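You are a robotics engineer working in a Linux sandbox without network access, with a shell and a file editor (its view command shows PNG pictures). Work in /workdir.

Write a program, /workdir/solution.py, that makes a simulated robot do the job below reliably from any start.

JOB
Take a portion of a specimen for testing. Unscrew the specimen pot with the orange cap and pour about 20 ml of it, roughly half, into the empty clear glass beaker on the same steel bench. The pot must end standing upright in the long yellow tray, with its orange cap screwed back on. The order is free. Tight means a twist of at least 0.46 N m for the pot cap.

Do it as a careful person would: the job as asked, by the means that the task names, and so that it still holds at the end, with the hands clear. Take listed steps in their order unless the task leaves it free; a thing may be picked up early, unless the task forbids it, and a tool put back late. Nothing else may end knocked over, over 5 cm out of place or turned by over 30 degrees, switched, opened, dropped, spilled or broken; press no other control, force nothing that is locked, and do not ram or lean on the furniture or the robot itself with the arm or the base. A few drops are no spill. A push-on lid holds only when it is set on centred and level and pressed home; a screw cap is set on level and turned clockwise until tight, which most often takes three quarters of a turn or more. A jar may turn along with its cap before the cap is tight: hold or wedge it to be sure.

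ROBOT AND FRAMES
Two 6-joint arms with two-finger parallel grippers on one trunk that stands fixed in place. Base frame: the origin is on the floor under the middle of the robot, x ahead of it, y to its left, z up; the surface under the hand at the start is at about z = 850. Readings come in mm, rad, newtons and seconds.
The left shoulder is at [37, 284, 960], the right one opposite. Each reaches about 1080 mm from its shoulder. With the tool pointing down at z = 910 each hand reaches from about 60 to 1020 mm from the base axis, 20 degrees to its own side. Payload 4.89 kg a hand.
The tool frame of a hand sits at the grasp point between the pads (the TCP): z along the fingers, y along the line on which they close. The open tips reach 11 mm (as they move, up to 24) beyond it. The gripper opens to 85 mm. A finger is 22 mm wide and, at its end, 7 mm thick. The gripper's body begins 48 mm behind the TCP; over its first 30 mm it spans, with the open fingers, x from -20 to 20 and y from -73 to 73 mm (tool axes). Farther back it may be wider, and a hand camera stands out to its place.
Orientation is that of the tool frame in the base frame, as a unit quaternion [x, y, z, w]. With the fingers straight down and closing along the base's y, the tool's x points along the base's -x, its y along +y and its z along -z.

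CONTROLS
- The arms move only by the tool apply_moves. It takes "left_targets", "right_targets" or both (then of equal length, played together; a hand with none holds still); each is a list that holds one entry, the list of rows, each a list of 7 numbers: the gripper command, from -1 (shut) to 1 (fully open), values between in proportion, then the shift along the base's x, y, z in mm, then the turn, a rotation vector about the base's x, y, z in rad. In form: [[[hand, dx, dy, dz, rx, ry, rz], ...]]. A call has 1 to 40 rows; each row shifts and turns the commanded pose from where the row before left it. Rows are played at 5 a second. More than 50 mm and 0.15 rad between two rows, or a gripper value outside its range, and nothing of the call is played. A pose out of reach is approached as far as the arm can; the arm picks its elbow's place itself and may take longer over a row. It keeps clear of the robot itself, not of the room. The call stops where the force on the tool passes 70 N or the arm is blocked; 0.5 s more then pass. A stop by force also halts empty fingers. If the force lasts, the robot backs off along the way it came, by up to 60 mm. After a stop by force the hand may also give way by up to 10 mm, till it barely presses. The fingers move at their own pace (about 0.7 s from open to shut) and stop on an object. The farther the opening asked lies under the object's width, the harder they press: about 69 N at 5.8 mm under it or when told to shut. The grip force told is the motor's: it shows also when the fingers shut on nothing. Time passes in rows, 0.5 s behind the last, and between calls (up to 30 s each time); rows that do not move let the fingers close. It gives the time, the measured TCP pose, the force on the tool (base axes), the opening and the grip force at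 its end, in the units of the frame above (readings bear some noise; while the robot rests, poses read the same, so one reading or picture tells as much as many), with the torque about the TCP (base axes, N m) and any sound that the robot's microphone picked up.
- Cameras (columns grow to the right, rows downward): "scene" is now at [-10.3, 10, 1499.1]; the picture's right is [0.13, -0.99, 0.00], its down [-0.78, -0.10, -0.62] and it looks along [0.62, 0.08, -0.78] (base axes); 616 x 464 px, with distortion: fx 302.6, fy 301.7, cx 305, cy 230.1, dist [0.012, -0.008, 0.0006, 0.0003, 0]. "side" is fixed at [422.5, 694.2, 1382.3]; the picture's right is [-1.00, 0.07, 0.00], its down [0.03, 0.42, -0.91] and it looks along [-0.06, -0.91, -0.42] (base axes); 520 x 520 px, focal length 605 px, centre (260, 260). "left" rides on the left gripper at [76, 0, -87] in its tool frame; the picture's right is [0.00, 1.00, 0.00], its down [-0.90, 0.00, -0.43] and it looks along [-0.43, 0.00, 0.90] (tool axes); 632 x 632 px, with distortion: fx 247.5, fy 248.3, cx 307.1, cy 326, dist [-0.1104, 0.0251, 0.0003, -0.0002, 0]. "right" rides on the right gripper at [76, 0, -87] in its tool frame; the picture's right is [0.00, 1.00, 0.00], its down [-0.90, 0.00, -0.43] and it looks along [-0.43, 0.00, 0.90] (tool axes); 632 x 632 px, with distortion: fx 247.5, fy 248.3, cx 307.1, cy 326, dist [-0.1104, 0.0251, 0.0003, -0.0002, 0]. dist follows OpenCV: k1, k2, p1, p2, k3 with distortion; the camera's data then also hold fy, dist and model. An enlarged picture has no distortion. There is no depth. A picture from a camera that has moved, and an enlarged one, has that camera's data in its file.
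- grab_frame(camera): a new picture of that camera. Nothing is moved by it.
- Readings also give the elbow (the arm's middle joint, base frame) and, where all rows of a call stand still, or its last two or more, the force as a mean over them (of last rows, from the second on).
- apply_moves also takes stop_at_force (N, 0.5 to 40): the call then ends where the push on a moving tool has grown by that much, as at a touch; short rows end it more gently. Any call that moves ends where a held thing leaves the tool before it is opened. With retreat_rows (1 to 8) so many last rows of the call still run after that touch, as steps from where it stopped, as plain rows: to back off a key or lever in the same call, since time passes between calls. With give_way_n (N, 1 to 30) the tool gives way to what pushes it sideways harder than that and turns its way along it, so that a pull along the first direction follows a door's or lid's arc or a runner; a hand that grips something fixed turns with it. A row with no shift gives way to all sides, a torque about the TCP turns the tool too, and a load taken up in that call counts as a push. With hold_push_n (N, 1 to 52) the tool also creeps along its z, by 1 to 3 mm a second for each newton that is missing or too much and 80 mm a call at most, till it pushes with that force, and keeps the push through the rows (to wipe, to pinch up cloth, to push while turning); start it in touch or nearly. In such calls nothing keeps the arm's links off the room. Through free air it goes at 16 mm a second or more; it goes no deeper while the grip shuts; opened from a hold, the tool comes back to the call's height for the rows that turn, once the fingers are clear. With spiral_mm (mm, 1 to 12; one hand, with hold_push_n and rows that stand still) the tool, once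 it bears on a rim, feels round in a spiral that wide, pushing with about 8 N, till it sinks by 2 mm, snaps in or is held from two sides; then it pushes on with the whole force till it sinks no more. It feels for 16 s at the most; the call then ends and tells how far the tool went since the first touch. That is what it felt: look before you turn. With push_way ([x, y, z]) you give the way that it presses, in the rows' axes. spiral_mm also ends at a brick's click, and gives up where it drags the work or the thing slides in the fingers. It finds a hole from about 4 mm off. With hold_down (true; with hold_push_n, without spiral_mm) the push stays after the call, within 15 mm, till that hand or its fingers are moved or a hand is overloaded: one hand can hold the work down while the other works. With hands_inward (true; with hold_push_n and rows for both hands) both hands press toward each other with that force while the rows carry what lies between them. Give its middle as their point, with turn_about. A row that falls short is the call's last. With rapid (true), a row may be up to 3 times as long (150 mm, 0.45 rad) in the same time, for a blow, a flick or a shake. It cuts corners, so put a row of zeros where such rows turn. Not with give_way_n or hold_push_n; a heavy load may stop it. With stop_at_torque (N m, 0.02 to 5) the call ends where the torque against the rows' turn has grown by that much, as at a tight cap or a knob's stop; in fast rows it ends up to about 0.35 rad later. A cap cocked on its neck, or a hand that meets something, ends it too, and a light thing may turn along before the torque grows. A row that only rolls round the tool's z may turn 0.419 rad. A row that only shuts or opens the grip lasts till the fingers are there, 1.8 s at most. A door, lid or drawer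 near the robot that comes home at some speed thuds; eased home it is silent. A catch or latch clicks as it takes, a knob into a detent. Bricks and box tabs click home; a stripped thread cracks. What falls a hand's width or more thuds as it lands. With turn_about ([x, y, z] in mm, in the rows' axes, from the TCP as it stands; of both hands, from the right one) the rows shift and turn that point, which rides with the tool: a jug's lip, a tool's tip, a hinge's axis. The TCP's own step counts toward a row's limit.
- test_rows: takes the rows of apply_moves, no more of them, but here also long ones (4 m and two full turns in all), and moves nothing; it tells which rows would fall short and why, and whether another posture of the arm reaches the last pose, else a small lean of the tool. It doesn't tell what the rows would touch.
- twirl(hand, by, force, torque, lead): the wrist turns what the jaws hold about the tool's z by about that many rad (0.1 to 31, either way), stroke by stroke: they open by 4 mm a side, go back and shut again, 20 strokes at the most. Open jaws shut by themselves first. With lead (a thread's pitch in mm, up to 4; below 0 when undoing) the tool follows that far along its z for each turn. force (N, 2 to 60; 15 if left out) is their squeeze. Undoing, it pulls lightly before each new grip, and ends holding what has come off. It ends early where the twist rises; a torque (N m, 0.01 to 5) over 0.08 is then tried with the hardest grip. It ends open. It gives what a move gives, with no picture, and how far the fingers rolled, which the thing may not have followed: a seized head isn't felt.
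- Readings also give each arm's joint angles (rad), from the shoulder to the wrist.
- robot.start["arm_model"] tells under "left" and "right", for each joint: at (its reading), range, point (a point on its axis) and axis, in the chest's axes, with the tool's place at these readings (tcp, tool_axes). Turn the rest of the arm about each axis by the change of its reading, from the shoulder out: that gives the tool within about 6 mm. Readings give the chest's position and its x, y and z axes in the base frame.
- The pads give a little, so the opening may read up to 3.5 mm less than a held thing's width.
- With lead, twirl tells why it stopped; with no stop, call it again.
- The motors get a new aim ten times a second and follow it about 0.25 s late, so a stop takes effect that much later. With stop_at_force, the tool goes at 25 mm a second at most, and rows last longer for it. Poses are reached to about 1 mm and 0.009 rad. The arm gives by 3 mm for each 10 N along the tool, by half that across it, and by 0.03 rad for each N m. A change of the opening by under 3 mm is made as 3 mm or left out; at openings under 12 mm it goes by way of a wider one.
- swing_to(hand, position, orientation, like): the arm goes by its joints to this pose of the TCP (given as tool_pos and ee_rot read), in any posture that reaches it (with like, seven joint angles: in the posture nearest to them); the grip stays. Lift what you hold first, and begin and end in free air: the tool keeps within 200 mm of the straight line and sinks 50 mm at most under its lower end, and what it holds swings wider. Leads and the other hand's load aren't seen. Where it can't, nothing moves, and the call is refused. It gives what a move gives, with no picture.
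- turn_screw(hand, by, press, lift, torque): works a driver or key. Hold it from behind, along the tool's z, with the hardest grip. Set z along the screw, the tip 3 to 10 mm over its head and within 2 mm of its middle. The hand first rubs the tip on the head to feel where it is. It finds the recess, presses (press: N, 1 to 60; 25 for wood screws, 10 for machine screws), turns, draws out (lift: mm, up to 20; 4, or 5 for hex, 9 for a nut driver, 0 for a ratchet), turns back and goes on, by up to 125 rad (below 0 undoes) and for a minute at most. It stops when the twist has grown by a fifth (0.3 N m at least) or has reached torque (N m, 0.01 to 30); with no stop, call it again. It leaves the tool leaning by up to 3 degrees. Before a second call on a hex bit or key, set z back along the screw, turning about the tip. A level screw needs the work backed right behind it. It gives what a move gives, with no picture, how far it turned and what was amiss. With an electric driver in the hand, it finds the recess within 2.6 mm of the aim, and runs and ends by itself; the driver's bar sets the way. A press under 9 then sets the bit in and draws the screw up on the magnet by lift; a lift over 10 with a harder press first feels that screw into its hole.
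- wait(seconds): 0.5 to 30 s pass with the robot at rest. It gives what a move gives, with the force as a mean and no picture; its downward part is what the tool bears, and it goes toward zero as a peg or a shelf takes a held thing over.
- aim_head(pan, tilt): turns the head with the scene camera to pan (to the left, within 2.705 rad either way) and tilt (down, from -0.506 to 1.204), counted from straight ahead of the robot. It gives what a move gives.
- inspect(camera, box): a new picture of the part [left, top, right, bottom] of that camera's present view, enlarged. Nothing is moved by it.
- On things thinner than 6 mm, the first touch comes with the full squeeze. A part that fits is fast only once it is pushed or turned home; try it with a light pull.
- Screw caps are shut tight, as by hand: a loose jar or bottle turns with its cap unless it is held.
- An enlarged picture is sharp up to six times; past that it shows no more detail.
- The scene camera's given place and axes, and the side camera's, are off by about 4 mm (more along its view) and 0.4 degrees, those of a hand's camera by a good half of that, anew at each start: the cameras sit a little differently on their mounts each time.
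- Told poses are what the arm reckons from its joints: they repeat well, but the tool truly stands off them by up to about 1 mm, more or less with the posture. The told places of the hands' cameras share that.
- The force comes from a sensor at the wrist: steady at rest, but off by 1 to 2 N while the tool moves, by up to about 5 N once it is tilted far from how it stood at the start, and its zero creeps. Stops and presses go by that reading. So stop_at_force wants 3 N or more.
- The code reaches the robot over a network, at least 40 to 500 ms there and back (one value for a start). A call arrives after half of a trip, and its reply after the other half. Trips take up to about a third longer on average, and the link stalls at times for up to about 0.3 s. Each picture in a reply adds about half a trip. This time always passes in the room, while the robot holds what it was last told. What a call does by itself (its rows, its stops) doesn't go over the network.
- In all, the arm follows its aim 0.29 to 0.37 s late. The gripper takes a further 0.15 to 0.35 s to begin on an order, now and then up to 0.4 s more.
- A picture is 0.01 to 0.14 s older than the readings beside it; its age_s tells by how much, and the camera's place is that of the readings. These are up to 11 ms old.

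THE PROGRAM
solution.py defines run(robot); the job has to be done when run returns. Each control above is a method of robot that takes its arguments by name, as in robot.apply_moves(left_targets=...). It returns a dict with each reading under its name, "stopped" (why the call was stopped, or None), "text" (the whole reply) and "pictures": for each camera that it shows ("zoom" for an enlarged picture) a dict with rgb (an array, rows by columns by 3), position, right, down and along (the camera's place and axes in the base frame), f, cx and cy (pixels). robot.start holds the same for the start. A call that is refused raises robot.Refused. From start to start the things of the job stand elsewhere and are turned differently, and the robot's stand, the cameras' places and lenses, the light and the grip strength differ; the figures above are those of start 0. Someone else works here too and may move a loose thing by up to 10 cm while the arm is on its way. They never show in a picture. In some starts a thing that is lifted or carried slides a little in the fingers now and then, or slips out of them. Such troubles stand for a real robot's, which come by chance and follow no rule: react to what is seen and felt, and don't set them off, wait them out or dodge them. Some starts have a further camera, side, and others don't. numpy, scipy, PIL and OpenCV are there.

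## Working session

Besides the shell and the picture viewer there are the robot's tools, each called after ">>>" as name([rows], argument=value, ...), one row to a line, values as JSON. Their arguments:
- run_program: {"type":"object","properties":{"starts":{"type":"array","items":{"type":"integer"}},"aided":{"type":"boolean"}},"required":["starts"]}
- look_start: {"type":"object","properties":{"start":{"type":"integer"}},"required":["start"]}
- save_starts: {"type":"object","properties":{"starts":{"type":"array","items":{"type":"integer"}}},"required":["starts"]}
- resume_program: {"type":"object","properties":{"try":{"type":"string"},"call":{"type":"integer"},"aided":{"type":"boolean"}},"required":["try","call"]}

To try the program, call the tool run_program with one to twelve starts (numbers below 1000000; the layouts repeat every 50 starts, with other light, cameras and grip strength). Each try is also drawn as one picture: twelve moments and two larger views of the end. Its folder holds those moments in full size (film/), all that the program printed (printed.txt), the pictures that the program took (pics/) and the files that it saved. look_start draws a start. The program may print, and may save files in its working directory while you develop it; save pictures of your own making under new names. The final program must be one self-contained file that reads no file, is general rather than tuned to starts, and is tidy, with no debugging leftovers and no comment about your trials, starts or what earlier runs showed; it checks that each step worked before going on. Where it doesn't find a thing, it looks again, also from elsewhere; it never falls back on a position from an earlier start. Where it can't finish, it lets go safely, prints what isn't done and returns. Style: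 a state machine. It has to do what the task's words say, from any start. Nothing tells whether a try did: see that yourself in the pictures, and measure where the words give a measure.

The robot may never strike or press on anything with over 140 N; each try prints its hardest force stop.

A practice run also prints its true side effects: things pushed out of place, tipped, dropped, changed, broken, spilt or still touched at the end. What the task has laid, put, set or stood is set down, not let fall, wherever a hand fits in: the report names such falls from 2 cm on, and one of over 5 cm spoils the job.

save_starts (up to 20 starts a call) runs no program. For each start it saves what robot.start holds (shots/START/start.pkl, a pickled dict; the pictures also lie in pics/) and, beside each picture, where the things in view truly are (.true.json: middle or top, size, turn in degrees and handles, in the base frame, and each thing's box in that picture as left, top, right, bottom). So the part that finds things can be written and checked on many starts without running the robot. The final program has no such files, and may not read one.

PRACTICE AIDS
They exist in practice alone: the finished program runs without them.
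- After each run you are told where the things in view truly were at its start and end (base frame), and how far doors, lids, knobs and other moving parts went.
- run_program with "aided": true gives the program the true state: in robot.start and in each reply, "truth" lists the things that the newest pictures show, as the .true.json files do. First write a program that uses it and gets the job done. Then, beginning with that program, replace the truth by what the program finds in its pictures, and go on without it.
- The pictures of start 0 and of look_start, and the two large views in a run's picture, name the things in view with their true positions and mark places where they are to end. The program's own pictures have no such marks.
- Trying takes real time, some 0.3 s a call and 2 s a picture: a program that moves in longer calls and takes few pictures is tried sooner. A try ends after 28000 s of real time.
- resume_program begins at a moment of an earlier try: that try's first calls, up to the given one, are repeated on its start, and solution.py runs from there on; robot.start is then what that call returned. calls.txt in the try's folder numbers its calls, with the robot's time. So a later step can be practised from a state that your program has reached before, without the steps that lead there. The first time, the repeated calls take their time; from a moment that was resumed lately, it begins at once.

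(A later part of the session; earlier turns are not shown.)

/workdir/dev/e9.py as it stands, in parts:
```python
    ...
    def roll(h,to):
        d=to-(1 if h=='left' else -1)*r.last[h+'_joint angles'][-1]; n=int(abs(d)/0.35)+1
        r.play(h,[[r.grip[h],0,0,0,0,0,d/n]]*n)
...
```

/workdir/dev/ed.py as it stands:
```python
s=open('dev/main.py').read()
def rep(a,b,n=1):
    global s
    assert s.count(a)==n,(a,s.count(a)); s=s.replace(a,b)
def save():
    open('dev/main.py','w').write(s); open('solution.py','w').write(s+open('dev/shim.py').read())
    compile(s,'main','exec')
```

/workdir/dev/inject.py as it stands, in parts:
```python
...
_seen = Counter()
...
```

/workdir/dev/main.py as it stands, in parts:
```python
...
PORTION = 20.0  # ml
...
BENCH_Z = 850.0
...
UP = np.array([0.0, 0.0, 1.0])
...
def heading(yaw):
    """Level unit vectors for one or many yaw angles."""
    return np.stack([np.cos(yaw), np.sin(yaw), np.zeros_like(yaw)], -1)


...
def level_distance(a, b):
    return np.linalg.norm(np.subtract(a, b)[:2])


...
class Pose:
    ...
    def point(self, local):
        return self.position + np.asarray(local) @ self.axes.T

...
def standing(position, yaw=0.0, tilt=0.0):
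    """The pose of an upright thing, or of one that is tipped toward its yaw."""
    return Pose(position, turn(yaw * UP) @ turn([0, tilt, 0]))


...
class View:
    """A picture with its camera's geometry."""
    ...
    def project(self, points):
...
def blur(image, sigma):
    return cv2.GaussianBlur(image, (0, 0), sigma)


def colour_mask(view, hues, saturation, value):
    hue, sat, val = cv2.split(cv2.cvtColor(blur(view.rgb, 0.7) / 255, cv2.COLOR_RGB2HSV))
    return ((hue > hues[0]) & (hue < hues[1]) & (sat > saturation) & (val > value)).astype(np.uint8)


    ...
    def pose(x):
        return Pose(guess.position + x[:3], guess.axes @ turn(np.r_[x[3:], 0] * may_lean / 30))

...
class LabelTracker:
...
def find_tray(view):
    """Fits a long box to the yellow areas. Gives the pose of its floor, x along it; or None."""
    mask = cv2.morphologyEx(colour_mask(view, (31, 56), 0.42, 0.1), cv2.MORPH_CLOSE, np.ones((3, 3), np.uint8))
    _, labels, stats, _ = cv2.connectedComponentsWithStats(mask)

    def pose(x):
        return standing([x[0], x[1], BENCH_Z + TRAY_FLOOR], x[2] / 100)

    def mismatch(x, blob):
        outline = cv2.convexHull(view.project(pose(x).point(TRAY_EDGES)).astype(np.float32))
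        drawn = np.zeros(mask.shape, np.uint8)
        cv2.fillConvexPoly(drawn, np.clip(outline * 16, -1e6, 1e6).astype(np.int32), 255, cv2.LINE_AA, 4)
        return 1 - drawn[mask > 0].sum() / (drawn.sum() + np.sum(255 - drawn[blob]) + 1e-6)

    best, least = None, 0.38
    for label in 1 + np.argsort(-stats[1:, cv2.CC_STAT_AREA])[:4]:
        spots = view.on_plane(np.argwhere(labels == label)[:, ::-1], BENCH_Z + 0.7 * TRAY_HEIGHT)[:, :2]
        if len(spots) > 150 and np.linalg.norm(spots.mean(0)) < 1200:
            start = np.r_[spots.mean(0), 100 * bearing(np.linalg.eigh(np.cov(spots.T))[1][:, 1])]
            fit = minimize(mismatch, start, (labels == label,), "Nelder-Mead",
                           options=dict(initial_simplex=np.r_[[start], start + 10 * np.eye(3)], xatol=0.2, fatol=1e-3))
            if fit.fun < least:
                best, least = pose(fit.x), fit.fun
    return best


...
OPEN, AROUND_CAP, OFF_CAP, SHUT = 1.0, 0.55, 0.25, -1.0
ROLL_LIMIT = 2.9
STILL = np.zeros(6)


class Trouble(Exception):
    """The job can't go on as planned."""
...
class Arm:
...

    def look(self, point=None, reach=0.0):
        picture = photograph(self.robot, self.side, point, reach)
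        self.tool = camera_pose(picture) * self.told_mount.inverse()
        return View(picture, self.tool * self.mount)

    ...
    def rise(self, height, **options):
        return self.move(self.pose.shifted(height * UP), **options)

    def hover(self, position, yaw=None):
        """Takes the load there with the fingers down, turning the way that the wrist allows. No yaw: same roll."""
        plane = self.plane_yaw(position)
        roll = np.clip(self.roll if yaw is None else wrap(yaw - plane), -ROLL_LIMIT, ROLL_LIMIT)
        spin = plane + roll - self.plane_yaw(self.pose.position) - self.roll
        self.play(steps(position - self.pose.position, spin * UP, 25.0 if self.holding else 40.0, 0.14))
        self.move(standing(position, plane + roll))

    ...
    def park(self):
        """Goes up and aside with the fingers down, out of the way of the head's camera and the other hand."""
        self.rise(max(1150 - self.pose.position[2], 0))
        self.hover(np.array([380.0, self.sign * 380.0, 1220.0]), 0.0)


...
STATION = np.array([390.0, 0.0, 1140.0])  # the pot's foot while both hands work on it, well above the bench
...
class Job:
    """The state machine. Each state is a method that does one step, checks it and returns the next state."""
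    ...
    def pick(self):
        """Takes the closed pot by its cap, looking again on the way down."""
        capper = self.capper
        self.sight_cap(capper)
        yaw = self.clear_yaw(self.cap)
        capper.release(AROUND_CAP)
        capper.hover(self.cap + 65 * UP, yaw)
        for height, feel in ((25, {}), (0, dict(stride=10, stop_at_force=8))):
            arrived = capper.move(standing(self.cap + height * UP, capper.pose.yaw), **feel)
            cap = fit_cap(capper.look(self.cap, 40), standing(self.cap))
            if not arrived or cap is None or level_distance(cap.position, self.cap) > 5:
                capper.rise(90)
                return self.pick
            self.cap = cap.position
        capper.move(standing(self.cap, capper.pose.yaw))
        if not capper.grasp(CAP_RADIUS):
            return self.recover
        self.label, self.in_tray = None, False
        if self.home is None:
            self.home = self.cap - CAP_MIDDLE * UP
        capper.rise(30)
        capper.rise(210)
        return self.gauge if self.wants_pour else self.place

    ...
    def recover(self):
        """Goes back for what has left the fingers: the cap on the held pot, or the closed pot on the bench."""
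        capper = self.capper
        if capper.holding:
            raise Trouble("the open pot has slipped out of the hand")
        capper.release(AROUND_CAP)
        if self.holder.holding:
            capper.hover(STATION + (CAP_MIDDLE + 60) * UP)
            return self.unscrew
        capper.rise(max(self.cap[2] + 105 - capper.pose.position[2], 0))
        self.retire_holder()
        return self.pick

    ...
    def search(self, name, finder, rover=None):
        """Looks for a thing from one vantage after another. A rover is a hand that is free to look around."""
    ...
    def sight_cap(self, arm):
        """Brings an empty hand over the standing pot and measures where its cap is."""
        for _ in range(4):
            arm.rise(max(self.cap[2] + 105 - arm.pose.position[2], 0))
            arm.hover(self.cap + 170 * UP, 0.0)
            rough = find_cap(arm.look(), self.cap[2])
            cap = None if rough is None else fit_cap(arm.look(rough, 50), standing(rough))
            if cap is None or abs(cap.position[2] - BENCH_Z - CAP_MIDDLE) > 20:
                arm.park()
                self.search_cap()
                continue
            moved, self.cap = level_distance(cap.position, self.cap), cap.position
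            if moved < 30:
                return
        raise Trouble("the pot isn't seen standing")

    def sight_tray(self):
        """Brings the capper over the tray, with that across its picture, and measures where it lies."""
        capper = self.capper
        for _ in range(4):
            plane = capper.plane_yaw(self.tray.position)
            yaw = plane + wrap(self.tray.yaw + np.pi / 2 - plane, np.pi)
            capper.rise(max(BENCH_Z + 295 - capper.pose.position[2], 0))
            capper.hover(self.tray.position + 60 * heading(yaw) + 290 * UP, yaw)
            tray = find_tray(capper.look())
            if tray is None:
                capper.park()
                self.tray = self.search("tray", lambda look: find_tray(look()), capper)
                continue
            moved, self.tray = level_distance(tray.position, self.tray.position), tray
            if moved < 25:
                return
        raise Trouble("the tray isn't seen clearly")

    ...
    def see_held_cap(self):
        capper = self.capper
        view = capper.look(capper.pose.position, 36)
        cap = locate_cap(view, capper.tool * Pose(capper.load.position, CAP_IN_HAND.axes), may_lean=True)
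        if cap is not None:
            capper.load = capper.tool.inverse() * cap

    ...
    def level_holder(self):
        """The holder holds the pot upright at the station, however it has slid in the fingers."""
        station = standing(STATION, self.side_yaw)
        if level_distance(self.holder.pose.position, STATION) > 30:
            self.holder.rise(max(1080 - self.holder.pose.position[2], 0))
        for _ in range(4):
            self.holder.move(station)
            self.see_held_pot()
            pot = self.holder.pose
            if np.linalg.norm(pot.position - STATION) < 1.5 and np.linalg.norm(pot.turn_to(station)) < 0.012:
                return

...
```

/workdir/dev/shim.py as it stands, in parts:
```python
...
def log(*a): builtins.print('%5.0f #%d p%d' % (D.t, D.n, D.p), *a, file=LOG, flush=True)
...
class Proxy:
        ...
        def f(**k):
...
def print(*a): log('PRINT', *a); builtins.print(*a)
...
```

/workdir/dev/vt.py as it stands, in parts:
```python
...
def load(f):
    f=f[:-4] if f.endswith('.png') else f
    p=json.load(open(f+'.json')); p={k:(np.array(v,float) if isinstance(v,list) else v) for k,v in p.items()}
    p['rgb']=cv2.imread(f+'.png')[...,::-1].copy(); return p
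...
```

View /workdir/view/a.png

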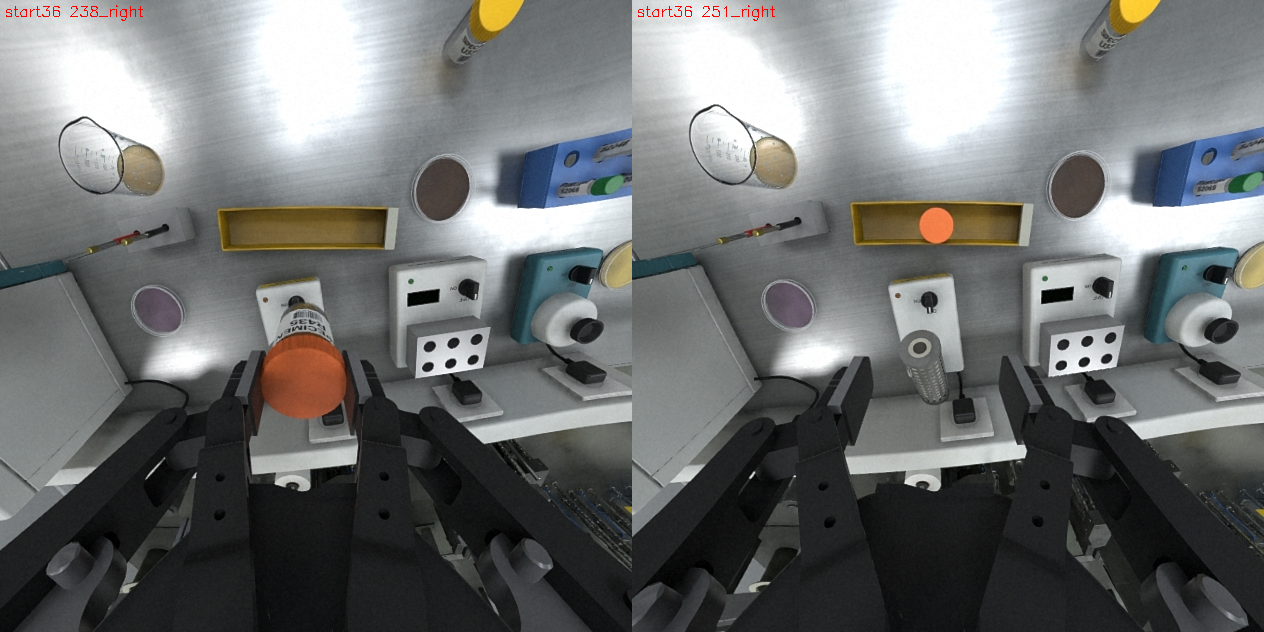

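```bash
cd /workdir && cat > /tmp/e.py <<'EOF'
exec(open('dev/ed.py').read())
rep("""        return 1 - drawn[mask > 0].sum() / (drawn.sum() + np.sum(255 - drawn[blob]) + 1e-6)
""","""        area = max(drawn.sum(), 255 * cv2.contourArea(outline))  # What lies outside the picture counts too.
        return 1 - drawn[mask > 0].sum() / (area + np.sum(255 - drawn[blob]) + 1e-6)
""")
rep("""ROLL_LIMIT = 2.9
""","""ROLL_LIMIT = 2.9
ARM_SPAN, WRIST_SPAN, HAND_DROP = 800.0, 100.0, 252.0  # shoulder to wrist, a little bent; then out and down to the cap
LOWEST_CARRY = BENCH_Z + 180.0
""")
rep('''    def look(self, point=None, reach=0.0):
''','''    def ceiling(self, position):
        """How high the arm can hold the cap over a position, with the fingers down."""
        out = np.sqrt(max(level_distance(position, self.shoulder) ** 2 - self.offset ** 2, 0)) - WRIST_SPAN
        return self.shoulder[2] + np.sqrt(max(ARM_SPAN ** 2 - out ** 2, 0)) - HAND_DROP

    def look(self, point=None, reach=0.0):
''')
rep('''    def hover(self, position, yaw=None):
        """Takes the load there with the fingers down, turning the way that the wrist allows. No yaw: same roll."""
        plane''','''    def climb(self, level):
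        """Rises to that level, or as near to it as the arm reaches; stays put if it is already higher."""
        position = self.pose.position
        height = min(level, self.ceiling(position)) - position[2]
        if height > 1:
            self.rise(height)

    def hover(self, position, yaw=None):
        """Takes the load there with the fingers down, or as high as it reaches there. No yaw: same roll."""
        level = min(position[2], self.ceiling(position))
        if level < min(position[2], LOWEST_CARRY):
            raise Trouble(f"the {self.side} hand can't reach {np.round(position)}")
        position = np.r_[position[:2], level]
        plane''')
rep("self.rise(max(1150 - self.pose.position[2], 0))","self.climb(BENCH_Z + 300)")
rep("        capper.rise(210)\n","        capper.climb(BENCH_Z + 300)\n")
rep("capper.rise(max(self.cap[2] + 105 - capper.pose.position[2], 0))","capper.climb(self.cap[2] + 105)")
rep("arm.rise(max(self.cap[2] + 105 - arm.pose.position[2], 0))","arm.climb(self.cap[2] + 105)")
rep("capper.rise(max(BENCH_Z + 295 - capper.pose.position[2], 0))","capper.climb(BENCH_Z + 295)")
rep("self.tray.position + 60 * heading(yaw) + 290 * UP","self.tray.position + 30 * heading(yaw) + 290 * UP")
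rep("""        if level_distance(self.holder.pose.position, STATION) > 30:
            self.holder.rise(max(1080 - self.holder.pose.position[2], 0))
""","""        self.holder.climb(STATION[2] - 80)
""")
save()
EOF
python3 /tmp/e.py; cat > dev/t_ty.py <<'EOF'
import sys,re,glob,json,pickle; sys.path.insert(0,'dev')
from vt import load
import main as V, numpy as np, cv2
np.set_printoptions(precision=0,suppress=True,linewidth=200)
def files(r): return [f for f in sorted(glob.glob(f'{r}/pics/*.png'),key=lambda f:int(f.split('/')[-1].split('_')[0])) if '/000_' not in f]
mz=V.minimize; rec=[]
def m(*a,**k):
    o=mz(*a,**k); rec.append(o.fun); return o
V.minimize=m
for r in sorted(sum((glob.glob(p) for p in sys.argv[1:]),[])):
    L=open(r+'/log.txt').read().split('\n'); fs=files(r); s=r[5:]
    for l in L:
        if 'find_tray' in l:
            k=int(re.search(r' p(\d+)',l)[1]); rec.clear(); t=V.find_tray(V.View(load(fs[k-1])))
            rec.sort(); s+=' | %s %.2f/%.2f'%(None if t is None else t.position[:2],rec[0],(rec+[9])[1])
    print(s)
EOF
python3 dev/t_ty.py 'runs/017*' 'runs/019*'
```

```text
017_start22 | [577.  44.] 0.13/0.78 | [578.  46.] 0.07/0.78 | [578.  47.] 0.23/0.78
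017_start23 | [578.  56.] 0.19/0.85 | [580.  48.] 0.25/0.86 | [579.  49.] 0.35/0.86
017_start24 | [573.  51.] 0.11/0.76 | [580.  43.] 0.07/0.80 | [581.  46.] 0.23/0.78
017_start25 | [551.  -5.] 0.21/0.76 | [531.  -1.] 0.07/0.10 | [531.  -1.] 0.22/0.24
017_start26 | [544.  -7.] 0.14/0.74 | [547. -16.] 0.07/0.12 | [546. -16.] 0.22/0.33
017_start27 | [558.  63.] 0.16/0.86 | [553.  66.] 0.09/0.68 | [552.  65.] 0.24/0.68
019_start1015 | [583. 107.] 0.14/0.79 | [593. 110.] 0.04/0.06 | [593. 111.] 0.20/9.00
019_start115 | [583. 101.] 0.15/0.79 | [594. 108.] 0.07/0.09 | [594. 108.] 0.21/9.00
019_start20011 | [592. -15.] 0.17/0.77 | [599. -24.] 0.12/0.83 | [599. -25.] 0.29/0.83
019_start34 | [539.  52.] 0.14/0.85 | [529.  43.] 0.12/9.00 | [529.  43.] 0.24/9.00
019_start35 | [526. -41.] 0.15/0.85 | [518. -42.] 0.10/0.13 | [517. -42.] 0.25/0.28
019_start36 | [553. 109.] 0.14/0.80 | [560. 102.] 0.07/0.87 | [560. 101.] 0.22/0.91
019_start37 | [580.  38.] 0.15/0.78 | [583.  44.] 0.06/0.77 | [582.  43.] 0.22/0.78
019_start38 | [640.  95.] 0.11/0.83
019_start39 | [581.  -5.] 0.13/0.77 | [576.  -2.] 0.04/0.76 | [576.  -2.] 0.19/0.77
019_start5003 | [510. -47.] 0.29/0.80 | [512. -46.] 0.11/0.13 | [515. -47.] 0.25/0.70
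019_start65 | [589. 111.] 0.13/0.77 | [592. 111.] 0.05/0.07 | [593. 111.] 0.20/0.63
019_start77777 | [556.  66.] 0.12/0.76 | [556.  69.] 0.06/0.68 | [556.  68.] 0.22/0.68
```

```bash
cd /workdir && cat > /tmp/t.py <<'EOF'
import sys,re,glob; sys.path.insert(0,'dev')
from vt import load
import main as V, numpy as np, cv2
def files(r): return [f for f in sorted(glob.glob(f'{r}/pics/*.png'),key=lambda f:int(f.split('/')[-1].split('_')[0])) if '/000_' not in f]
rows=[]
for r,i in (('runs/017_start23',1),('runs/017_start23',2),('runs/019_start20011',1),('runs/019_start34',1),('runs/019_start5003',0)):
    L=[l for l in open(r+'/log.txt') if 'find_tray' in l]; fs=files(r)
    v=V.View(load(fs[int(re.search(r' p(\d+)',L[i])[1])-1])); t=V.find_tray(v); c=v.project(t.position).astype(int)
    m=V.colour_mask(v,(31,56),0.42,0.1); im=v.rgb.astype(np.uint8)
    h,s,val=cv2.split(cv2.cvtColor(V.blur(v.rgb,0.7)/255,cv2.COLOR_RGB2HSV))
    hull=np.zeros(m.shape,np.uint8); cv2.fillConvexPoly(hull,cv2.convexHull(v.project(t.point(V.TRAY_EDGES*.85)).astype(np.int32)),1)
    print(r,[np.percentile(a[hull>0],[5,25,50,95]).round(2).tolist() for a in (h,s,val)])
    sl=np.s_[c[1]-50:c[1]+50,c[0]-110:c[0]+110]
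    rows.append(np.vstack([im[sl],np.dstack([m[sl]*255]*3)]))
cv2.imwrite('view/a.png',cv2.resize(np.hstack(rows)[...,::-1],None,fx=1.4,fy=1.4))
EOF
python3 /tmp/t.py
```

```text
runs/017_start23 [[39.58, 40.72, 41.44, 44.24], [0.33, 0.42, 0.48, 0.75], [0.29, 0.4, 0.5, 0.6]]
runs/017_start23 [[18.77, 38.3, 40.56, 43.4], [0.33, 0.46, 0.55, 0.74], [0.28, 0.38, 0.5, 0.95]]
runs/019_start20011 [[43.91, 44.59, 45.03, 46.77], [0.41, 0.5, 0.58, 0.82], [0.22, 0.28, 0.33, 0.4]]
runs/019_start34 [[44.57, 45.48, 46.21, 47.88], [0.42, 0.48, 0.52, 0.75], [0.32, 0.39, 0.45, 0.52]]
runs/019_start5003 [[40.8, 41.94, 42.59, 64.72], [0.09, 0.48, 0.58, 0.83], [0.21, 0.29, 0.32, 0.49]]
```

View /workdir/view/a.png

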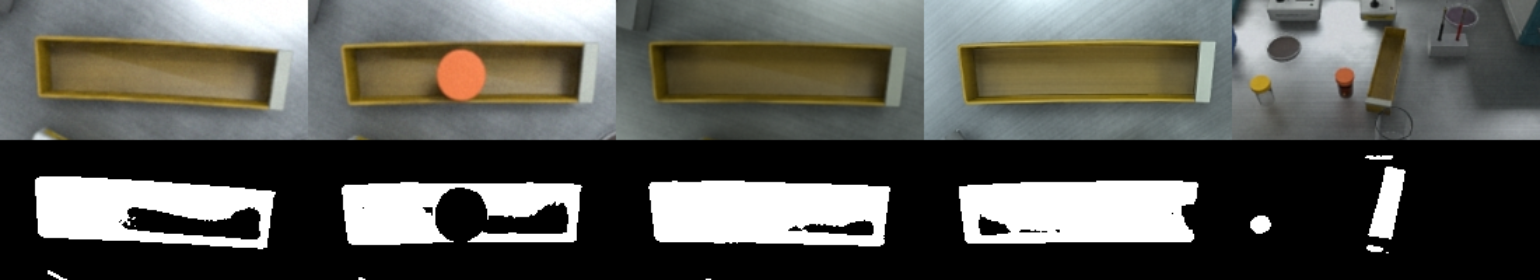

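```bash
cd /workdir && cat > /tmp/e.py <<'EOF'
exec(open('dev/ed.py').read())
rep("""    _, labels, stats, _ = cv2.connectedComponentsWithStats(mask)

    def pose(x):""","""    cv2.drawContours(mask, cv2.findContours(mask, cv2.RETR_EXTERNAL, cv2.CHAIN_APPROX_NONE)[0], -1, 1, cv2.FILLED)
    _, labels, stats, _ = cv2.connectedComponentsWithStats(mask)

    def pose(x):""")
rep("best, least = None, 0.38","best, least = None, 0.45")
save()
EOF
python3 /tmp/e.py; python3 dev/t_ty.py 'runs/016*' 'runs/017*' 'runs/018*' 'runs/019*' | cut -c1-120
```

```text
016_start0 | [574.  21.] 0.10/0.77 | [577.   3.] 0.08/0.78 | [577.   6.] 0.23/0.77
016_start1 | [652.  39.] 0.14/0.78 | [651.  37.] 0.05/0.83 | [651.  38.] 0.21/0.84
016_start15 | [575. 100.] 0.17/0.78 | [592. 108.] 0.07/0.09 | [594. 108.] 0.08/0.70
016_start18 | [550.  25.] 0.17/0.87 | [548.  26.] 0.08/0.78 | [548.  26.] 0.08/0.78
016_start4 | [579.  63.] 0.12/0.16 | [577.  61.] 0.05/0.76 | [577.  61.] 0.06/0.76
016_start7 | [586.  -6.] 0.12/0.77 | [578.  -3.] 0.06/0.77 | [578.  -4.] 0.21/0.78
017_start22 | [577.  44.] 0.13/0.78 | [578.  46.] 0.07/0.78 | [578.  47.] 0.23/0.78
017_start23 | [578.  56.] 0.19/0.85 | [580.  49.] 0.08/0.86 | [579.  49.] 0.35/0.86
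017_start24 | [573.  51.] 0.11/0.76 | [580.  43.] 0.07/0.80 | [581.  46.] 0.23/0.78
017_start25 | [551.  -5.] 0.21/0.76 | [531.  -1.] 0.07/0.10 | [532.  -1.] 0.07/0.10
017_start26 | [544.  -7.] 0.14/0.74 | [547. -16.] 0.07/0.12 | [546. -16.] 0.07/0.12
017_start27 | [558.  63.] 0.16/0.86 | [553.  66.] 0.09/0.68 | [552.  65.] 0.24/0.68
018_start28 | [520.   6.] 0.20/0.76 | [498.   2.] 0.11/0.12 | [497.   2.] 0.10/0.13 | [496.   2.] 0.11/0.13
018_start29 | [618.  35.] 0.20/0.78 | [627.  47.] 0.09/0.12 | [629.  47.] 0.07/0.78 | [629.  49.] 0.07/0.78 | [628.  47.
018_start30 | [624.  74.] 0.19/0.76 | [621.  77.] 0.05/0.07 | [620.  77.] 0.19/0.21
018_start31 | [595.  19.] 0.14/0.73 | [597.  16.] 0.07/0.72 | [598.  17.] 0.07/0.72
018_start32 | [530.  44.] 0.11/0.74 | [528.  45.] 0.06/0.77 | [529.  44.] 0.07/0.78
018_start33 | [587. 119.] 0.07/0.73 | [576. 107.] 0.04/0.73 | [576. 107.] 0.18/0.31
019_start1015 | [583. 107.] 0.14/0.79 | [593. 110.] 0.04/0.06 | [593. 111.] 0.05/9.00
019_start115 | [583. 101.] 0.15/0.79 | [594. 108.] 0.07/0.09 | [594. 108.] 0.21/9.00
019_start20011 | [592. -15.] 0.17/0.77 | [600. -25.] 0.08/0.83 | [600. -27.] 0.09/0.83
019_start34 | [539.  52.] 0.14/0.85 | [529.  43.] 0.10/9.00 | [529.  43.] 0.09/9.00
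019_start35 | [525. -41.] 0.13/0.85 | [517. -42.] 0.09/0.12 | [519. -42.] 0.09/0.12
019_start36 | [553. 109.] 0.14/0.80 | [560. 102.] 0.07/0.87 | [560. 101.] 0.22/0.91
019_start37 | [580.  38.] 0.15/0.78 | [583.  44.] 0.06/0.77 | [582.  46.] 0.08/0.78
019_start38 | [640.  95.] 0.11/0.83
019_start39 | [581.  -5.] 0.13/0.77 | [576.  -2.] 0.04/0.76 | [576.  -2.] 0.04/0.77
019_start5003 | [510. -47.] 0.29/0.80 | [512. -46.] 0.11/0.13 | [514. -47.] 0.11/0.70
019_start65 | [589. 111.] 0.13/0.77 | [592. 111.] 0.05/0.07 | [592. 110.] 0.05/0.07
019_start77777 | [556.  66.] 0.12/0.76 | [556.  69.] 0.06/0.68 | [556.  68.] 0.22/0.68
```

```bash
cd /workdir && cat >> dev/inject.py <<'EOF'
    if n == 34:
        if state == 'pour': PORTION = 12.0 if first else 20.0
        if state == 'seat_cap': PORTION = 20.0
    if n == 37:
        if state == 'seat_cap' and first:
            def see():
                Job.see_held_cap(j); j.capper.load = j.capper.load * standing([0, 0, 0], 0, np.radians(8))
            j.see_held_cap = see
        if state in ('seat_cap', 'tighten') and _seen['seat_cap'] + _seen['tighten'] == 2: del j.see_held_cap
    if n == 39:
        if state == 'pour' and first: j.tracker.locate = lambda v: None
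EOF
cat dev/main.py dev/shim.py dev/inject.py > solution.py
```

```text
(no output)
```

>>> run_program(starts=[38,34,37,39], aided=true)

```text
start 38: the program ran to its end; ended at 296 s after 222 calls; force stops 0; side effects: none; picture: runs/020_start38/film.png
truly, at the start (base frame, mm): specimen pot middle [495.0, 150.0, 884.0], turned 90.0 degrees; lab beaker middle [433.0, -123.0, 897.0], turned 71.0 degrees; drip tray top [641.0, 95.0, 854.0], turned -84.0 degrees; pot cap middle [475.0, 330.0, 915.0], turned 90.0 degrees; pot cap middle [495.0, 150.0, 915.0], turned 90.0 degrees; specimen pot middle [475.0, 330.0, 884.0], turned 90.0 degrees; tube cap middle [653.0, 466.0, 948.0], turned -66.0 degrees; tube cap middle [617.0, 502.0, 948.0], turned -99.0 degrees; petri dish lid middle [635.0, 315.0, 861.0], turned -65.0 degrees; wire loop middle [631.0, -122.0, 960.0], turned 90.0 degrees; chocolate agar dish middle [635.0, 315.0, 857.0], turned -65.0 degrees; wire loop middle [631.0, -78.0, 960.0], turned 90.0 degrees; tube cap middle [617.0, 538.0, 948.0], turned -110.0 degrees; sample tube middle [653.0, 466.0, 903.0], turned -66.0 degrees; tube cap middle [653.0, 538.0, 948.0], turned -77.0 degrees; sample tube middle [617.0, 502.0, 903.0], turned -99.0 degrees
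truly, at the end (base frame, mm): specimen pot middle [642.0, 86.0, 888.0], turned -104.0 degrees; lab beaker middle [433.0, -123.0, 897.0], turned 71.0 degrees; drip tray top [641.0, 95.0, 854.0], turned -84.0 degrees; pot cap middle [475.0, 330.0, 915.0], turned 90.0 degrees; incubator switch middle [700.0, -350.0, 1111.0], turned to 0.0 degrees (shut 0.0, open 90.0); specimen pot middle [475.0, 330.0, 884.0], turned 90.0 degrees; incubator door middle [642.0, -446.0, 981.0], turned to 0.0 degrees (shut 0.0, open 110.0); tube cap middle [617.0, 502.0, 948.0], turned -99.0 degrees; tube cap middle [617.0, 538.0, 948.0], turned -110.0 degrees; tube cap middle [653.0, 466.0, 948.0], turned -66.0 degrees; tube cap middle [653.0, 538.0, 948.0], turned -77.0 degrees; sample tube middle [617.0, 502.0, 903.0], turned -99.0 degrees; sample tube middle [617.0, 538.0, 903.0], turned -110.0 degrees; sample tube middle [653.0, 466.0, 903.0], turned -66.0 degrees; tube cap middle [653.0, 574.0, 948.0], turned -88.0 degrees
truly, parts that move: incubator switch turns from 0 (shut) to 90 (open) degrees: 0 at the start, 0 to 0 on the way, 0 at the end; incubator door turns from 0 (shut) to 110 (open) degrees: 0 at the start, 0 to 0 on the way, 0 at the end; steriliser switch turns from 0 (shut) to 90 (open) degrees: 0 at the start, 0 to 0 on the way, 0 at the end; block heater switch turns from 0 (shut) to 90 (open) degrees: 0 at the start, 0 to 0 on the way, 0 at the end
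Poured 19.9 of 38.0 ml.

start 34: the program ran to its end; ended at 340 s after 306 calls; force stops 0; side effects: none; picture: runs/020_start34/film.png
truly, at the start (base frame, mm): specimen pot middle [395.0, 100.0, 884.0], turned 90.0 degrees; lab beaker middle [279.0, -254.0, 897.0], turned -85.0 degrees; drip tray top [531.0, 49.0, 854.0], turned -122.0 degrees; wire loop middle [531.0, -128.0, 960.0], turned 90.0 degrees; wire loop middle [531.0, -172.0, 960.0], turned 90.0 degrees; incubator switch middle [600.0, -400.0, 1111.0], turned to 0.0 degrees (shut 0.0, open 90.0); loop stand middle [525.0, -150.0, 872.0], turned -90.0 degrees; pot cap middle [375.0, 280.0, 915.0], turned 90.0 degrees; pot cap middle [395.0, 100.0, 915.0], turned 90.0 degrees; specimen pot middle [375.0, 280.0, 884.0], turned 90.0 degrees; tube cap middle [553.0, 416.0, 948.0], turned -66.0 degrees; yellow drip tray middle [532.0, 50.0, 871.0], turned -122.0 degrees; petri dish lid middle [650.0, -210.0, 861.0], turned -40.0 degrees; tube cap middle [517.0, 452.0, 948.0], turned -99.0 degrees; steriliser switch middle [665.0, 30.0, 897.0], turned to 0.0 degrees (shut 0.0, open 90.0); petri dish lid middle [535.0, 265.0, 861.0], turned -65.0 degrees
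truly, at the end (base frame, mm): specimen pot middle [528.0, 44.0, 888.0], turned -108.0 degrees; lab beaker middle [279.0, -254.0, 897.0], turned -85.0 degrees; drip tray top [531.0, 49.0, 854.0], turned -122.0 degrees; incubator switch middle [600.0, -400.0, 1111.0], turned to 0.0 degrees (shut 0.0, open 90.0); incubator door middle [542.0, -496.0, 981.0], turned to 0.0 degrees (shut 0.0, open 110.0); tube cap middle [517.0, 452.0, 948.0], turned -99.0 degrees; pot cap middle [375.0, 280.0, 915.0], turned 90.0 degrees; tube cap middle [517.0, 488.0, 948.0], turned -110.0 degrees; tube cap middle [553.0, 416.0, 948.0], turned -66.0 degrees; tube cap middle [553.0, 488.0, 948.0], turned -77.0 degrees; tube cap middle [553.0, 524.0, 948.0], turned -88.0 degrees; specimen pot middle [375.0, 280.0, 884.0], turned 90.0 degrees; sample tube middle [517.0, 452.0, 903.0], turned -99.0 degrees; sample tube middle [517.0, 488.0, 903.0], turned -110.0 degrees; sample tube middle [553.0, 416.0, 903.0], turned -66.0 degrees; wire loop middle [531.0, -172.0, 960.0], turned 90.0 degrees
truly, parts that move: incubator switch turns from 0 (shut) to 90 (open) degrees: 0 at the start, 0 to 0 on the way, 0 at the end; steriliser switch turns from 0 (shut) to 90 (open) degrees: 0 at the start, 0 to 0 on the way, 0 at the end; incubator door turns from 0 (shut) to 110 (open) degrees: 0 at the start, 0 to 0 on the way, 0 at the end; block heater switch turns from 0 (shut) to 90 (open) degrees: 0 at the start, 0 to 0 on the way, 0 at the end
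Poured 22.5 of 38.0 ml.

start 37: the program ran to its end; ended at 309 s after 239 calls; force stops 0; side effects: none; picture: runs/020_start37/film.png
truly, at the start (base frame, mm): specimen pot middle [445.0, 100.0, 884.0], turned 90.0 degrees; lab beaker middle [391.0, -196.0, 897.0], turned -104.0 degrees; drip tray top [580.0, 40.0, 854.0], turned 90.0 degrees; pot cap middle [425.0, 280.0, 915.0], turned 90.0 degrees; tube cap middle [603.0, 416.0, 948.0], turned -66.0 degrees; tube cap middle [567.0, 452.0, 948.0], turned -99.0 degrees; pot cap middle [445.0, 100.0, 915.0], turned 90.0 degrees; specimen pot middle [425.0, 280.0, 884.0], turned 90.0 degrees; tube cap middle [567.0, 488.0, 948.0], turned -110.0 degrees; petri dish lid middle [585.0, 265.0, 861.0], turned -65.0 degrees; tube cap middle [603.0, 488.0, 948.0], turned -77.0 degrees; sample tube middle [603.0, 416.0, 903.0], turned -66.0 degrees; chocolate agar dish middle [585.0, 265.0, 857.0], turned -65.0 degrees; block heater switch middle [722.0, 286.0, 911.0], turned to 0.0 degrees (shut 0.0, open 90.0); sample tube middle [567.0, 452.0, 903.0], turned -99.0 degrees; wire loop middle [581.0, -128.0, 960.0], turned 90.0 degrees
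truly, at the end (base frame, mm): specimen pot middle [579.0, 46.0, 888.0], turned -98.0 degrees; lab beaker middle [391.0, -196.0, 897.0], turned -104.0 degrees; drip tray top [580.0, 40.0, 854.0], turned 90.0 degrees; incubator switch middle [650.0, -400.0, 1111.0], turned to 0.0 degrees (shut 0.0, open 90.0); pot cap middle [425.0, 280.0, 915.0], turned 90.0 degrees; tube cap middle [567.0, 452.0, 948.0], turned -99.0 degrees; incubator door middle [592.0, -496.0, 981.0], turned to 0.0 degrees (shut 0.0, open 110.0); tube cap middle [567.0, 488.0, 948.0], turned -110.0 degrees; tube cap middle [603.0, 416.0, 948.0], turned -66.0 degrees; specimen pot middle [425.0, 280.0, 884.0], turned 90.0 degrees; tube cap middle [603.0, 488.0, 948.0], turned -77.0 degrees; tube cap middle [603.0, 524.0, 948.0], turned -88.0 degrees; sample tube middle [567.0, 452.0, 903.0], turned -99.0 degrees; sample tube middle [567.0, 488.0, 903.0], turned -110.0 degrees; sample tube middle [603.0, 416.0, 903.0], turned -66.0 degrees; wire loop middle [581.0, -172.0, 960.0], turned 90.0 degrees
truly, parts that move: block heater switch turns from 0 (shut) to 90 (open) degrees: 0 at the start, 0 to 0 on the way, 0 at the end; incubator switch turns from 0 (shut) to 90 (open) degrees: 0 at the start, 0 to 0 on the way, 0 at the end; incubator door turns from 0 (shut) to 110 (open) degrees: 0 at the start, 0 to 0 on the way, 0 at the end; steriliser switch turns from 0 (shut) to 90 (open) degrees: 0 at the start, 0 to 0 on the way, 0 at the end
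Poured 19.7 of 38.0 ml.

start 39: the program ran to its end; ended at 219 s after 204 calls; force stops 0; side effects: none; picture: runs/020_start39/film.png
truly, at the start (base frame, mm): specimen pot middle [445.0, 50.0, 884.0], turned 90.0 degrees; lab beaker middle [463.0, -172.0, 897.0], turned 111.0 degrees; drip tray top [580.0, -10.0, 854.0], turned 90.0 degrees; wire loop middle [581.0, -178.0, 960.0], turned 90.0 degrees; wire loop middle [581.0, -222.0, 960.0], turned 90.0 degrees; incubator switch middle [650.0, -450.0, 1111.0], turned to 0.0 degrees (shut 0.0, open 90.0); loop stand middle [575.0, -200.0, 872.0], turned -90.0 degrees; pot cap middle [445.0, 50.0, 915.0], turned 90.0 degrees; pot cap middle [425.0, 230.0, 915.0], turned 90.0 degrees; yellow drip tray middle [580.0, -12.0, 871.0], turned 90.0 degrees; petri dish lid middle [700.0, -260.0, 861.0], turned -40.0 degrees; steriliser switch middle [715.0, -20.0, 897.0], turned to 0.0 degrees (shut 0.0, open 90.0); purple agar dish middle [700.0, -260.0, 857.0], turned -40.0 degrees; specimen pot middle [425.0, 230.0, 884.0], turned 90.0 degrees; loop steriliser middle [770.0, -30.0, 936.0], turned -90.0 degrees; incubator door middle [592.0, -546.0, 981.0], turned to 0.0 degrees (shut 0.0, open 110.0)
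truly, at the end (base frame, mm): specimen pot middle [580.0, -5.0, 888.0], turned -111.0 degrees; lab beaker middle [463.0, -172.0, 897.0], turned 111.0 degrees; drip tray top [580.0, -10.0, 854.0], turned 90.0 degrees; incubator switch middle [650.0, -450.0, 1111.0], turned to 0.0 degrees (shut 0.0, open 90.0); tube cap middle [567.0, 402.0, 948.0], turned -99.0 degrees; tube cap middle [567.0, 438.0, 948.0], turned -110.0 degrees; pot cap middle [425.0, 230.0, 915.0], turned 90.0 degrees; tube cap middle [603.0, 366.0, 948.0], turned -66.0 degrees; tube cap middle [603.0, 438.0, 948.0], turned -77.0 degrees; incubator door middle [592.0, -546.0, 981.0], turned to 0.0 degrees (shut 0.0, open 110.0); tube cap middle [603.0, 474.0, 948.0], turned -88.0 degrees; sample tube middle [567.0, 402.0, 903.0], turned -99.0 degrees; wire loop middle [581.0, -222.0, 960.0], turned 90.0 degrees; specimen pot middle [425.0, 230.0, 884.0], turned 90.0 degrees; sample tube middle [567.0, 438.0, 903.0], turned -110.0 degrees; sample tube middle [603.0, 366.0, 903.0], turned -66.0 degrees
truly, parts that move: incubator switch turns from 0 (shut) to 90 (open) degrees: 0 at the start, 0 to 0 on the way, 0 at the end; steriliser switch turns from 0 (shut) to 90 (open) degrees: 0 at the start, 0 to 0 on the way, 0 at the end; incubator door turns from 0 (shut) to 110 (open) degrees: 0 at the start, 0 to 0 on the way, 0 at the end; block heater switch turns from 0 (shut) to 90 (open) degrees: 0 at the start, 0 to 0 on the way, 0 at the end
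Trouble: the pot's place in the fingers can't be made out
Not done: the portion isn't poured.
```

```bash
cd /workdir && cat dev/main.py dev/shim.py > solution.py; for d in runs/020_*; do echo $d $(grep -o "^ *[0-9]* #[0-9]* p[0-9]* [A-Z_]\{3,\}" $d/log.txt | awk '$4!="TRUE"{printf "%s ",substr($4,1,4)}'); done; grep -h "liquid_level\| track" runs/020_start34/log.txt | cut -c1-110; sed -n '/SEAT_CAP/,/TAKE_BACK/p' runs/020_start37/log.txt | cut -c1-190; for d in runs/019_*; do echo $d $(grep -h " track " $d/log.txt | sed 's/.*track \[//; s/\]//' | awk '{printf "(%s %s %s %s) ",$1,$4,$5,$6}') $(grep -h match_beaker $d/log.txt | awk '{print $NF}'); done
```

```text
runs/020_start34 SURV CALI CALI PICK GAUG HAND UNSC AIM POUR SEAT TIGH TAKE GAUG HAND UNSC AIM POUR SEAT TIGH TAKE GAUG PLAC VERI FINI PRIN END
runs/020_start37 SURV CALI CALI PICK GAUG HAND UNSC AIM POUR SEAT TIGH SEAT TIGH TAKE GAUG PLAC VERI FINI PRIN END
runs/020_start38 SURV CALI CALI PICK GAUG HAND UNSC AIM POUR SEAT TIGH TAKE GAUG PLAC VERI FINI PRIN END
runs/020_start39 SURV CALI CALI PICK GAUG HAND UNSC AIM POUR PRIN SEAT TIGH TAKE PLAC VERI FINI PRIN END
  104 #101 p47   liquid_level -> 48.86 
  112 #109 p51   liquid_level -> 48.48 
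  152 #137 p62   track [ 0.1  0.   0.1 -0.  -0. ] 0.97  |spe[272, -231, 1099] y-163 t25 |pot[390, -120, 1291] 
  154 #142 p66   track [ 0.1  0.   0.   0.  -0. ] 0.92  |spe[264, -230, 1015] y-162 t41 |pot[390, -120, 1291] 
  163 #149 p70   track [ 0.2  0.   0.1  0.  -0.1] 0.93  |spe[264, -230, 1016] y-162 t41 |pot[390, -120, 1291] 
  169 #153 p72   track [-1.1  0.1  1.  -2.3 -3.3] 0.97  |spe[389, 1, 1175] y-165 t2 |pot[390, -120, 1291] y165
  170 #156 p74   track [-1.1  0.1  1.  -2.3 -3.3] 0.97  |spe[389, 1, 1174] y-165 t0 |pot[390, -120, 1291] y165
  202 #187 p84   liquid_level -> 36.00 
  211 #195 p88   liquid_level -> 35.76 
  247 #223 p99   track [ 0.1 -0.  -0.  -0.  -0. ] 0.97  |spe[267, -234, 1101] y-169 t26 |pot[391, -121, 1288] 
  250 #228 p103   track [0.1 0.  0.  0.  0. ] 0.93  |spe[264, -231, 1016] y-166 t41 |pot[391, -121, 1288] y-12
  260 #235 p107   track [ 0.1  0.   0.1 -0.   0.1] 0.93  |spe[264, -229, 1016] y-166 t41 |pot[391, -121, 1288]
  265 #239 p109   track [-6.6  0.   2.8 -6.7  1.8] 0.98  |spe[387, 5, 1176] y-166 t6 |pot[391, -121, 1288] y-1
  267 #242 p111   track [-6.6  0.   2.8 -6.7  1.9] 0.97  |spe[390, 0, 1174] y-166 t0 |pot[391, -121, 1288] y-1
  299 #273 p121   liquid_level -> 22.17 
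  307 #281 p125   liquid_level -> 22.74 
  183 #150 p70 SEAT_CAP H [ 366.4 -168.3 1070.1] y-51 t24.9 C [ 390.5 -118.9 1286.6] y-169 t0.0  |spe[376, -179, 1100] y-149 t25 |pot[390, -119, 1286] y163 t1
  186 #153 p72   track [ 0.1 -0.   0.1 -0.1 -0.2] 1.00  |spe[391, 0, 1173] y-157 t0 |pot[390, -119, 1286] y163 t1
  189 #157 p74   locate_cap -> [ 390.6   -0.2 1267.2] y-157 t0.0  |spe[391, -1, 1173] y-157 t0 |pot[391, -1, 1267] y175 t1
  191 #160 p76   locate_cap -> [ 389.6   -0.3 1232. ] y-157 t8.1  |spe[391, 0, 1173] y-157 t0 |pot[390, -1, 1232] y175 t8
  194 #162 p76   stop stopped in row 4 (right hand): the force on the tool changed by as much as was asked; the  []
  200 #163 p76   stop stopped in row 3 (right hand): it sank and bears again, or is held from two sides; the com []
  200 #163 p76 TIGHTEN H [ 390.1   -0.1 1139.6] y-58 t0.0 C [ 391.7    0.3 1205.5] y-157 t0.0  |spe[391, 0, 1170] y-158 t1 |pot[391, 0, 1205] y175 t7
  209 #164 p76   spin -> True roll -2.94 twist 0.03 z 1204.6
  210 #165 p76 SEAT_CAP H [ 390.1   -0.1 1139.6] y-58 t0.0 C [ 391.4   -0.1 1223.2] y-130 t0.0  |spe[391, 0, 1170] y-158 t0 |pot[391, -1, 1223] y-158 t7
  211 #168 p78   track [ 0.2  0.   0.2 -0.1 -0.3] 0.99  |spe[391, 0, 1170] y-158 t0 |pot[391, -1, 1223] y-158 t7
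  213 #171 p80   track [ 0.2  0.   0.2 -0.2 -0.4] 0.99  |spe[391, 0, 1174] y-158 t0 |pot[391, -1, 1223] y-158 t7
  225 #176 p82   locate_cap -> [ 389.6    0.3 1272.3] y-157 t7.4  |spe[391, 0, 1174] y-158 t0 |pot[390, 0, 1273] y177 t6
  226 #179 p84   locate_cap -> [ 390.2    0.5 1232.2] y-157 t0.4  |spe[391, 0, 1174] y-158 t0 |pot[391, 0, 1233] y177 t1
  231 #181 p84   stop stopped in row 9 (right hand): the force on the tool changed by as much as was asked; the  []
  231 #181 p84 TIGHTEN H [ 389.9   -0.1 1140.4] y-58 t0.0 C [ 390.2   -0.  1206.3] y-156 t0.5  |spe[391, 0, 1173] y-158 t0 |pot[390, 0, 1207] y177 t0
  238 #182 p84   stop stopped in row 32 (right hand): the torque grew by the amount asked; the commanded pose is []
  238 #182 p84   spin -> False roll -1.51 twist -0.24 z 1202.9
  239 #183 p84   spin -> True roll -1.54 twist 0.27 z 1202.9
  240 #184 p84   spin -> True roll -1.59 twist 0.36 z 1202.7
  241 #185 p84   spin -> True roll -1.64 twist 0.45 z 1202.6
  242 #186 p84   spin -> True roll -1.69 twist 0.57 z 1202.6
  243 #187 p84   spin -> True roll -1.74 twist 0.67 z 1202.7
  244 #188 p84   spin -> True roll -1.78 twist 0.72 z 1202.7
  245 #189 p84   spin -> True roll -1.84 twist 0.81 z 1202.7
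  245 #189 p84 TAKE_BACK H [ 389.9   -0.1 1140.4] y-58 t0.0 C [ 389.7   -0.3 1202.7] y-68 t0.0  |spe[390, 0, 1172] y-165 t1 |pot[390, 0, 1203] y-94 t1
runs/019_start1015 (0.1 -0.1 -0. 0.93) (0.1 -0.1 -0. 0.91) (0.2 -0.1 -0.1 0.91) (0.2 -0. -0.1 1.00) 0.73 0.24 0.31 0.67 0.47
runs/019_start115 (0.1 -0. 0. 0.95) (0.2 -0.1 0. 0.90) (0.2 -0.1 -0. 0.90) (0.1 -0.1 -0.1 1.00) 0.89 0.30 0.28 0.62 0.46
runs/019_start20011 (-1.5 -2. 0.6 0.96) (-1.6 -2. 0.6 0.94) (-1.5 -2. 0.6 0.94) (-1.5 -2. 0.6 0.99) (-1.5 -2. 0.6 0.99) 0.26 0.81 0.25 0.93 0.56
runs/019_start34 (0.2 -0.4 -3.5 0.96) (0.3 -0.4 -3.4 0.92) (1.1 -0.6 -6.6 0.90) (1.2 -0.7 -6.6 0.95) 0.93 0.24 0.34 0.77 0.46
runs/019_start35 (0. 0. 0. 0.96) (0.1 -0.1 -0. 0.94) (0.2 -0.1 -0.1 0.94) (0.2 -0.1 -0.1 0.99) (0.2 -0.1 -0.2 0.99) 0.29 0.82 0.32 0.80 0.60
runs/019_start36 (0.1 -0.1 -0. 0.95) (0.2 -0.1 -0. 0.90) (0.3 -0.1 -0.1 0.90) (0.2 -0. -0.2 0.99) 0.25 0.69 0.27 0.64 0.41
runs/019_start37 (0.1 -0.1 -0. 0.95) (0.2 -0.1 -0. 0.92) (0.2 -0.1 -0.1 0.92) (0.2 -0. -0.2 1.00) 0.85 0.24 0.27 0.70 0.55
runs/019_start38 (0.1 -0.1 0. 0.96) (0.1 -0.1 -0. 0.89) (0.2 -0.1 -0.1 0.89) (-1.1 -0.7 -8.8 0.93) (-1.1 -0.7 -8.8 0.93) 0.26 0.91 0.65 0.69 0.57
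runs/019_start39 (-0.4 -0.5 -6.5 0.92) (-0.5 -0.6 -6.6 0.89) (-0.4 -0.5 -6.7 0.89) (-0.3 -0.4 -6.6 0.95) 0.84 0.85 0.27 0.58 0.51
runs/019_start5003 (0. -0. 0. 0.94) (1.3 -1.6 -7.9 0.84) (1.5 -1.7 -8. 0.83) (-0.7 -4.6 -10.6 0.83) (-0.7 -4.6 -10.6 0.82) 0.26 0.71 0.31 0.87 0.49
runs/019_start65 (-0. 0. -0. 0.95) (0.1 -0.1 -0.2 0.93) (0.1 -0.1 -0.2 0.93) (0.1 -0. -0.1 1.00) 0.79 0.28 0.55 0.52 0.48
runs/019_start77777 (0.1 -0. -0. 0.97) (0.1 -0. -0.1 0.93) (0.2 -0.1 -0.2 0.93) (0.2 -0.1 -0.2 1.00) 0.80 0.27 0.29 0.66 0.52
```

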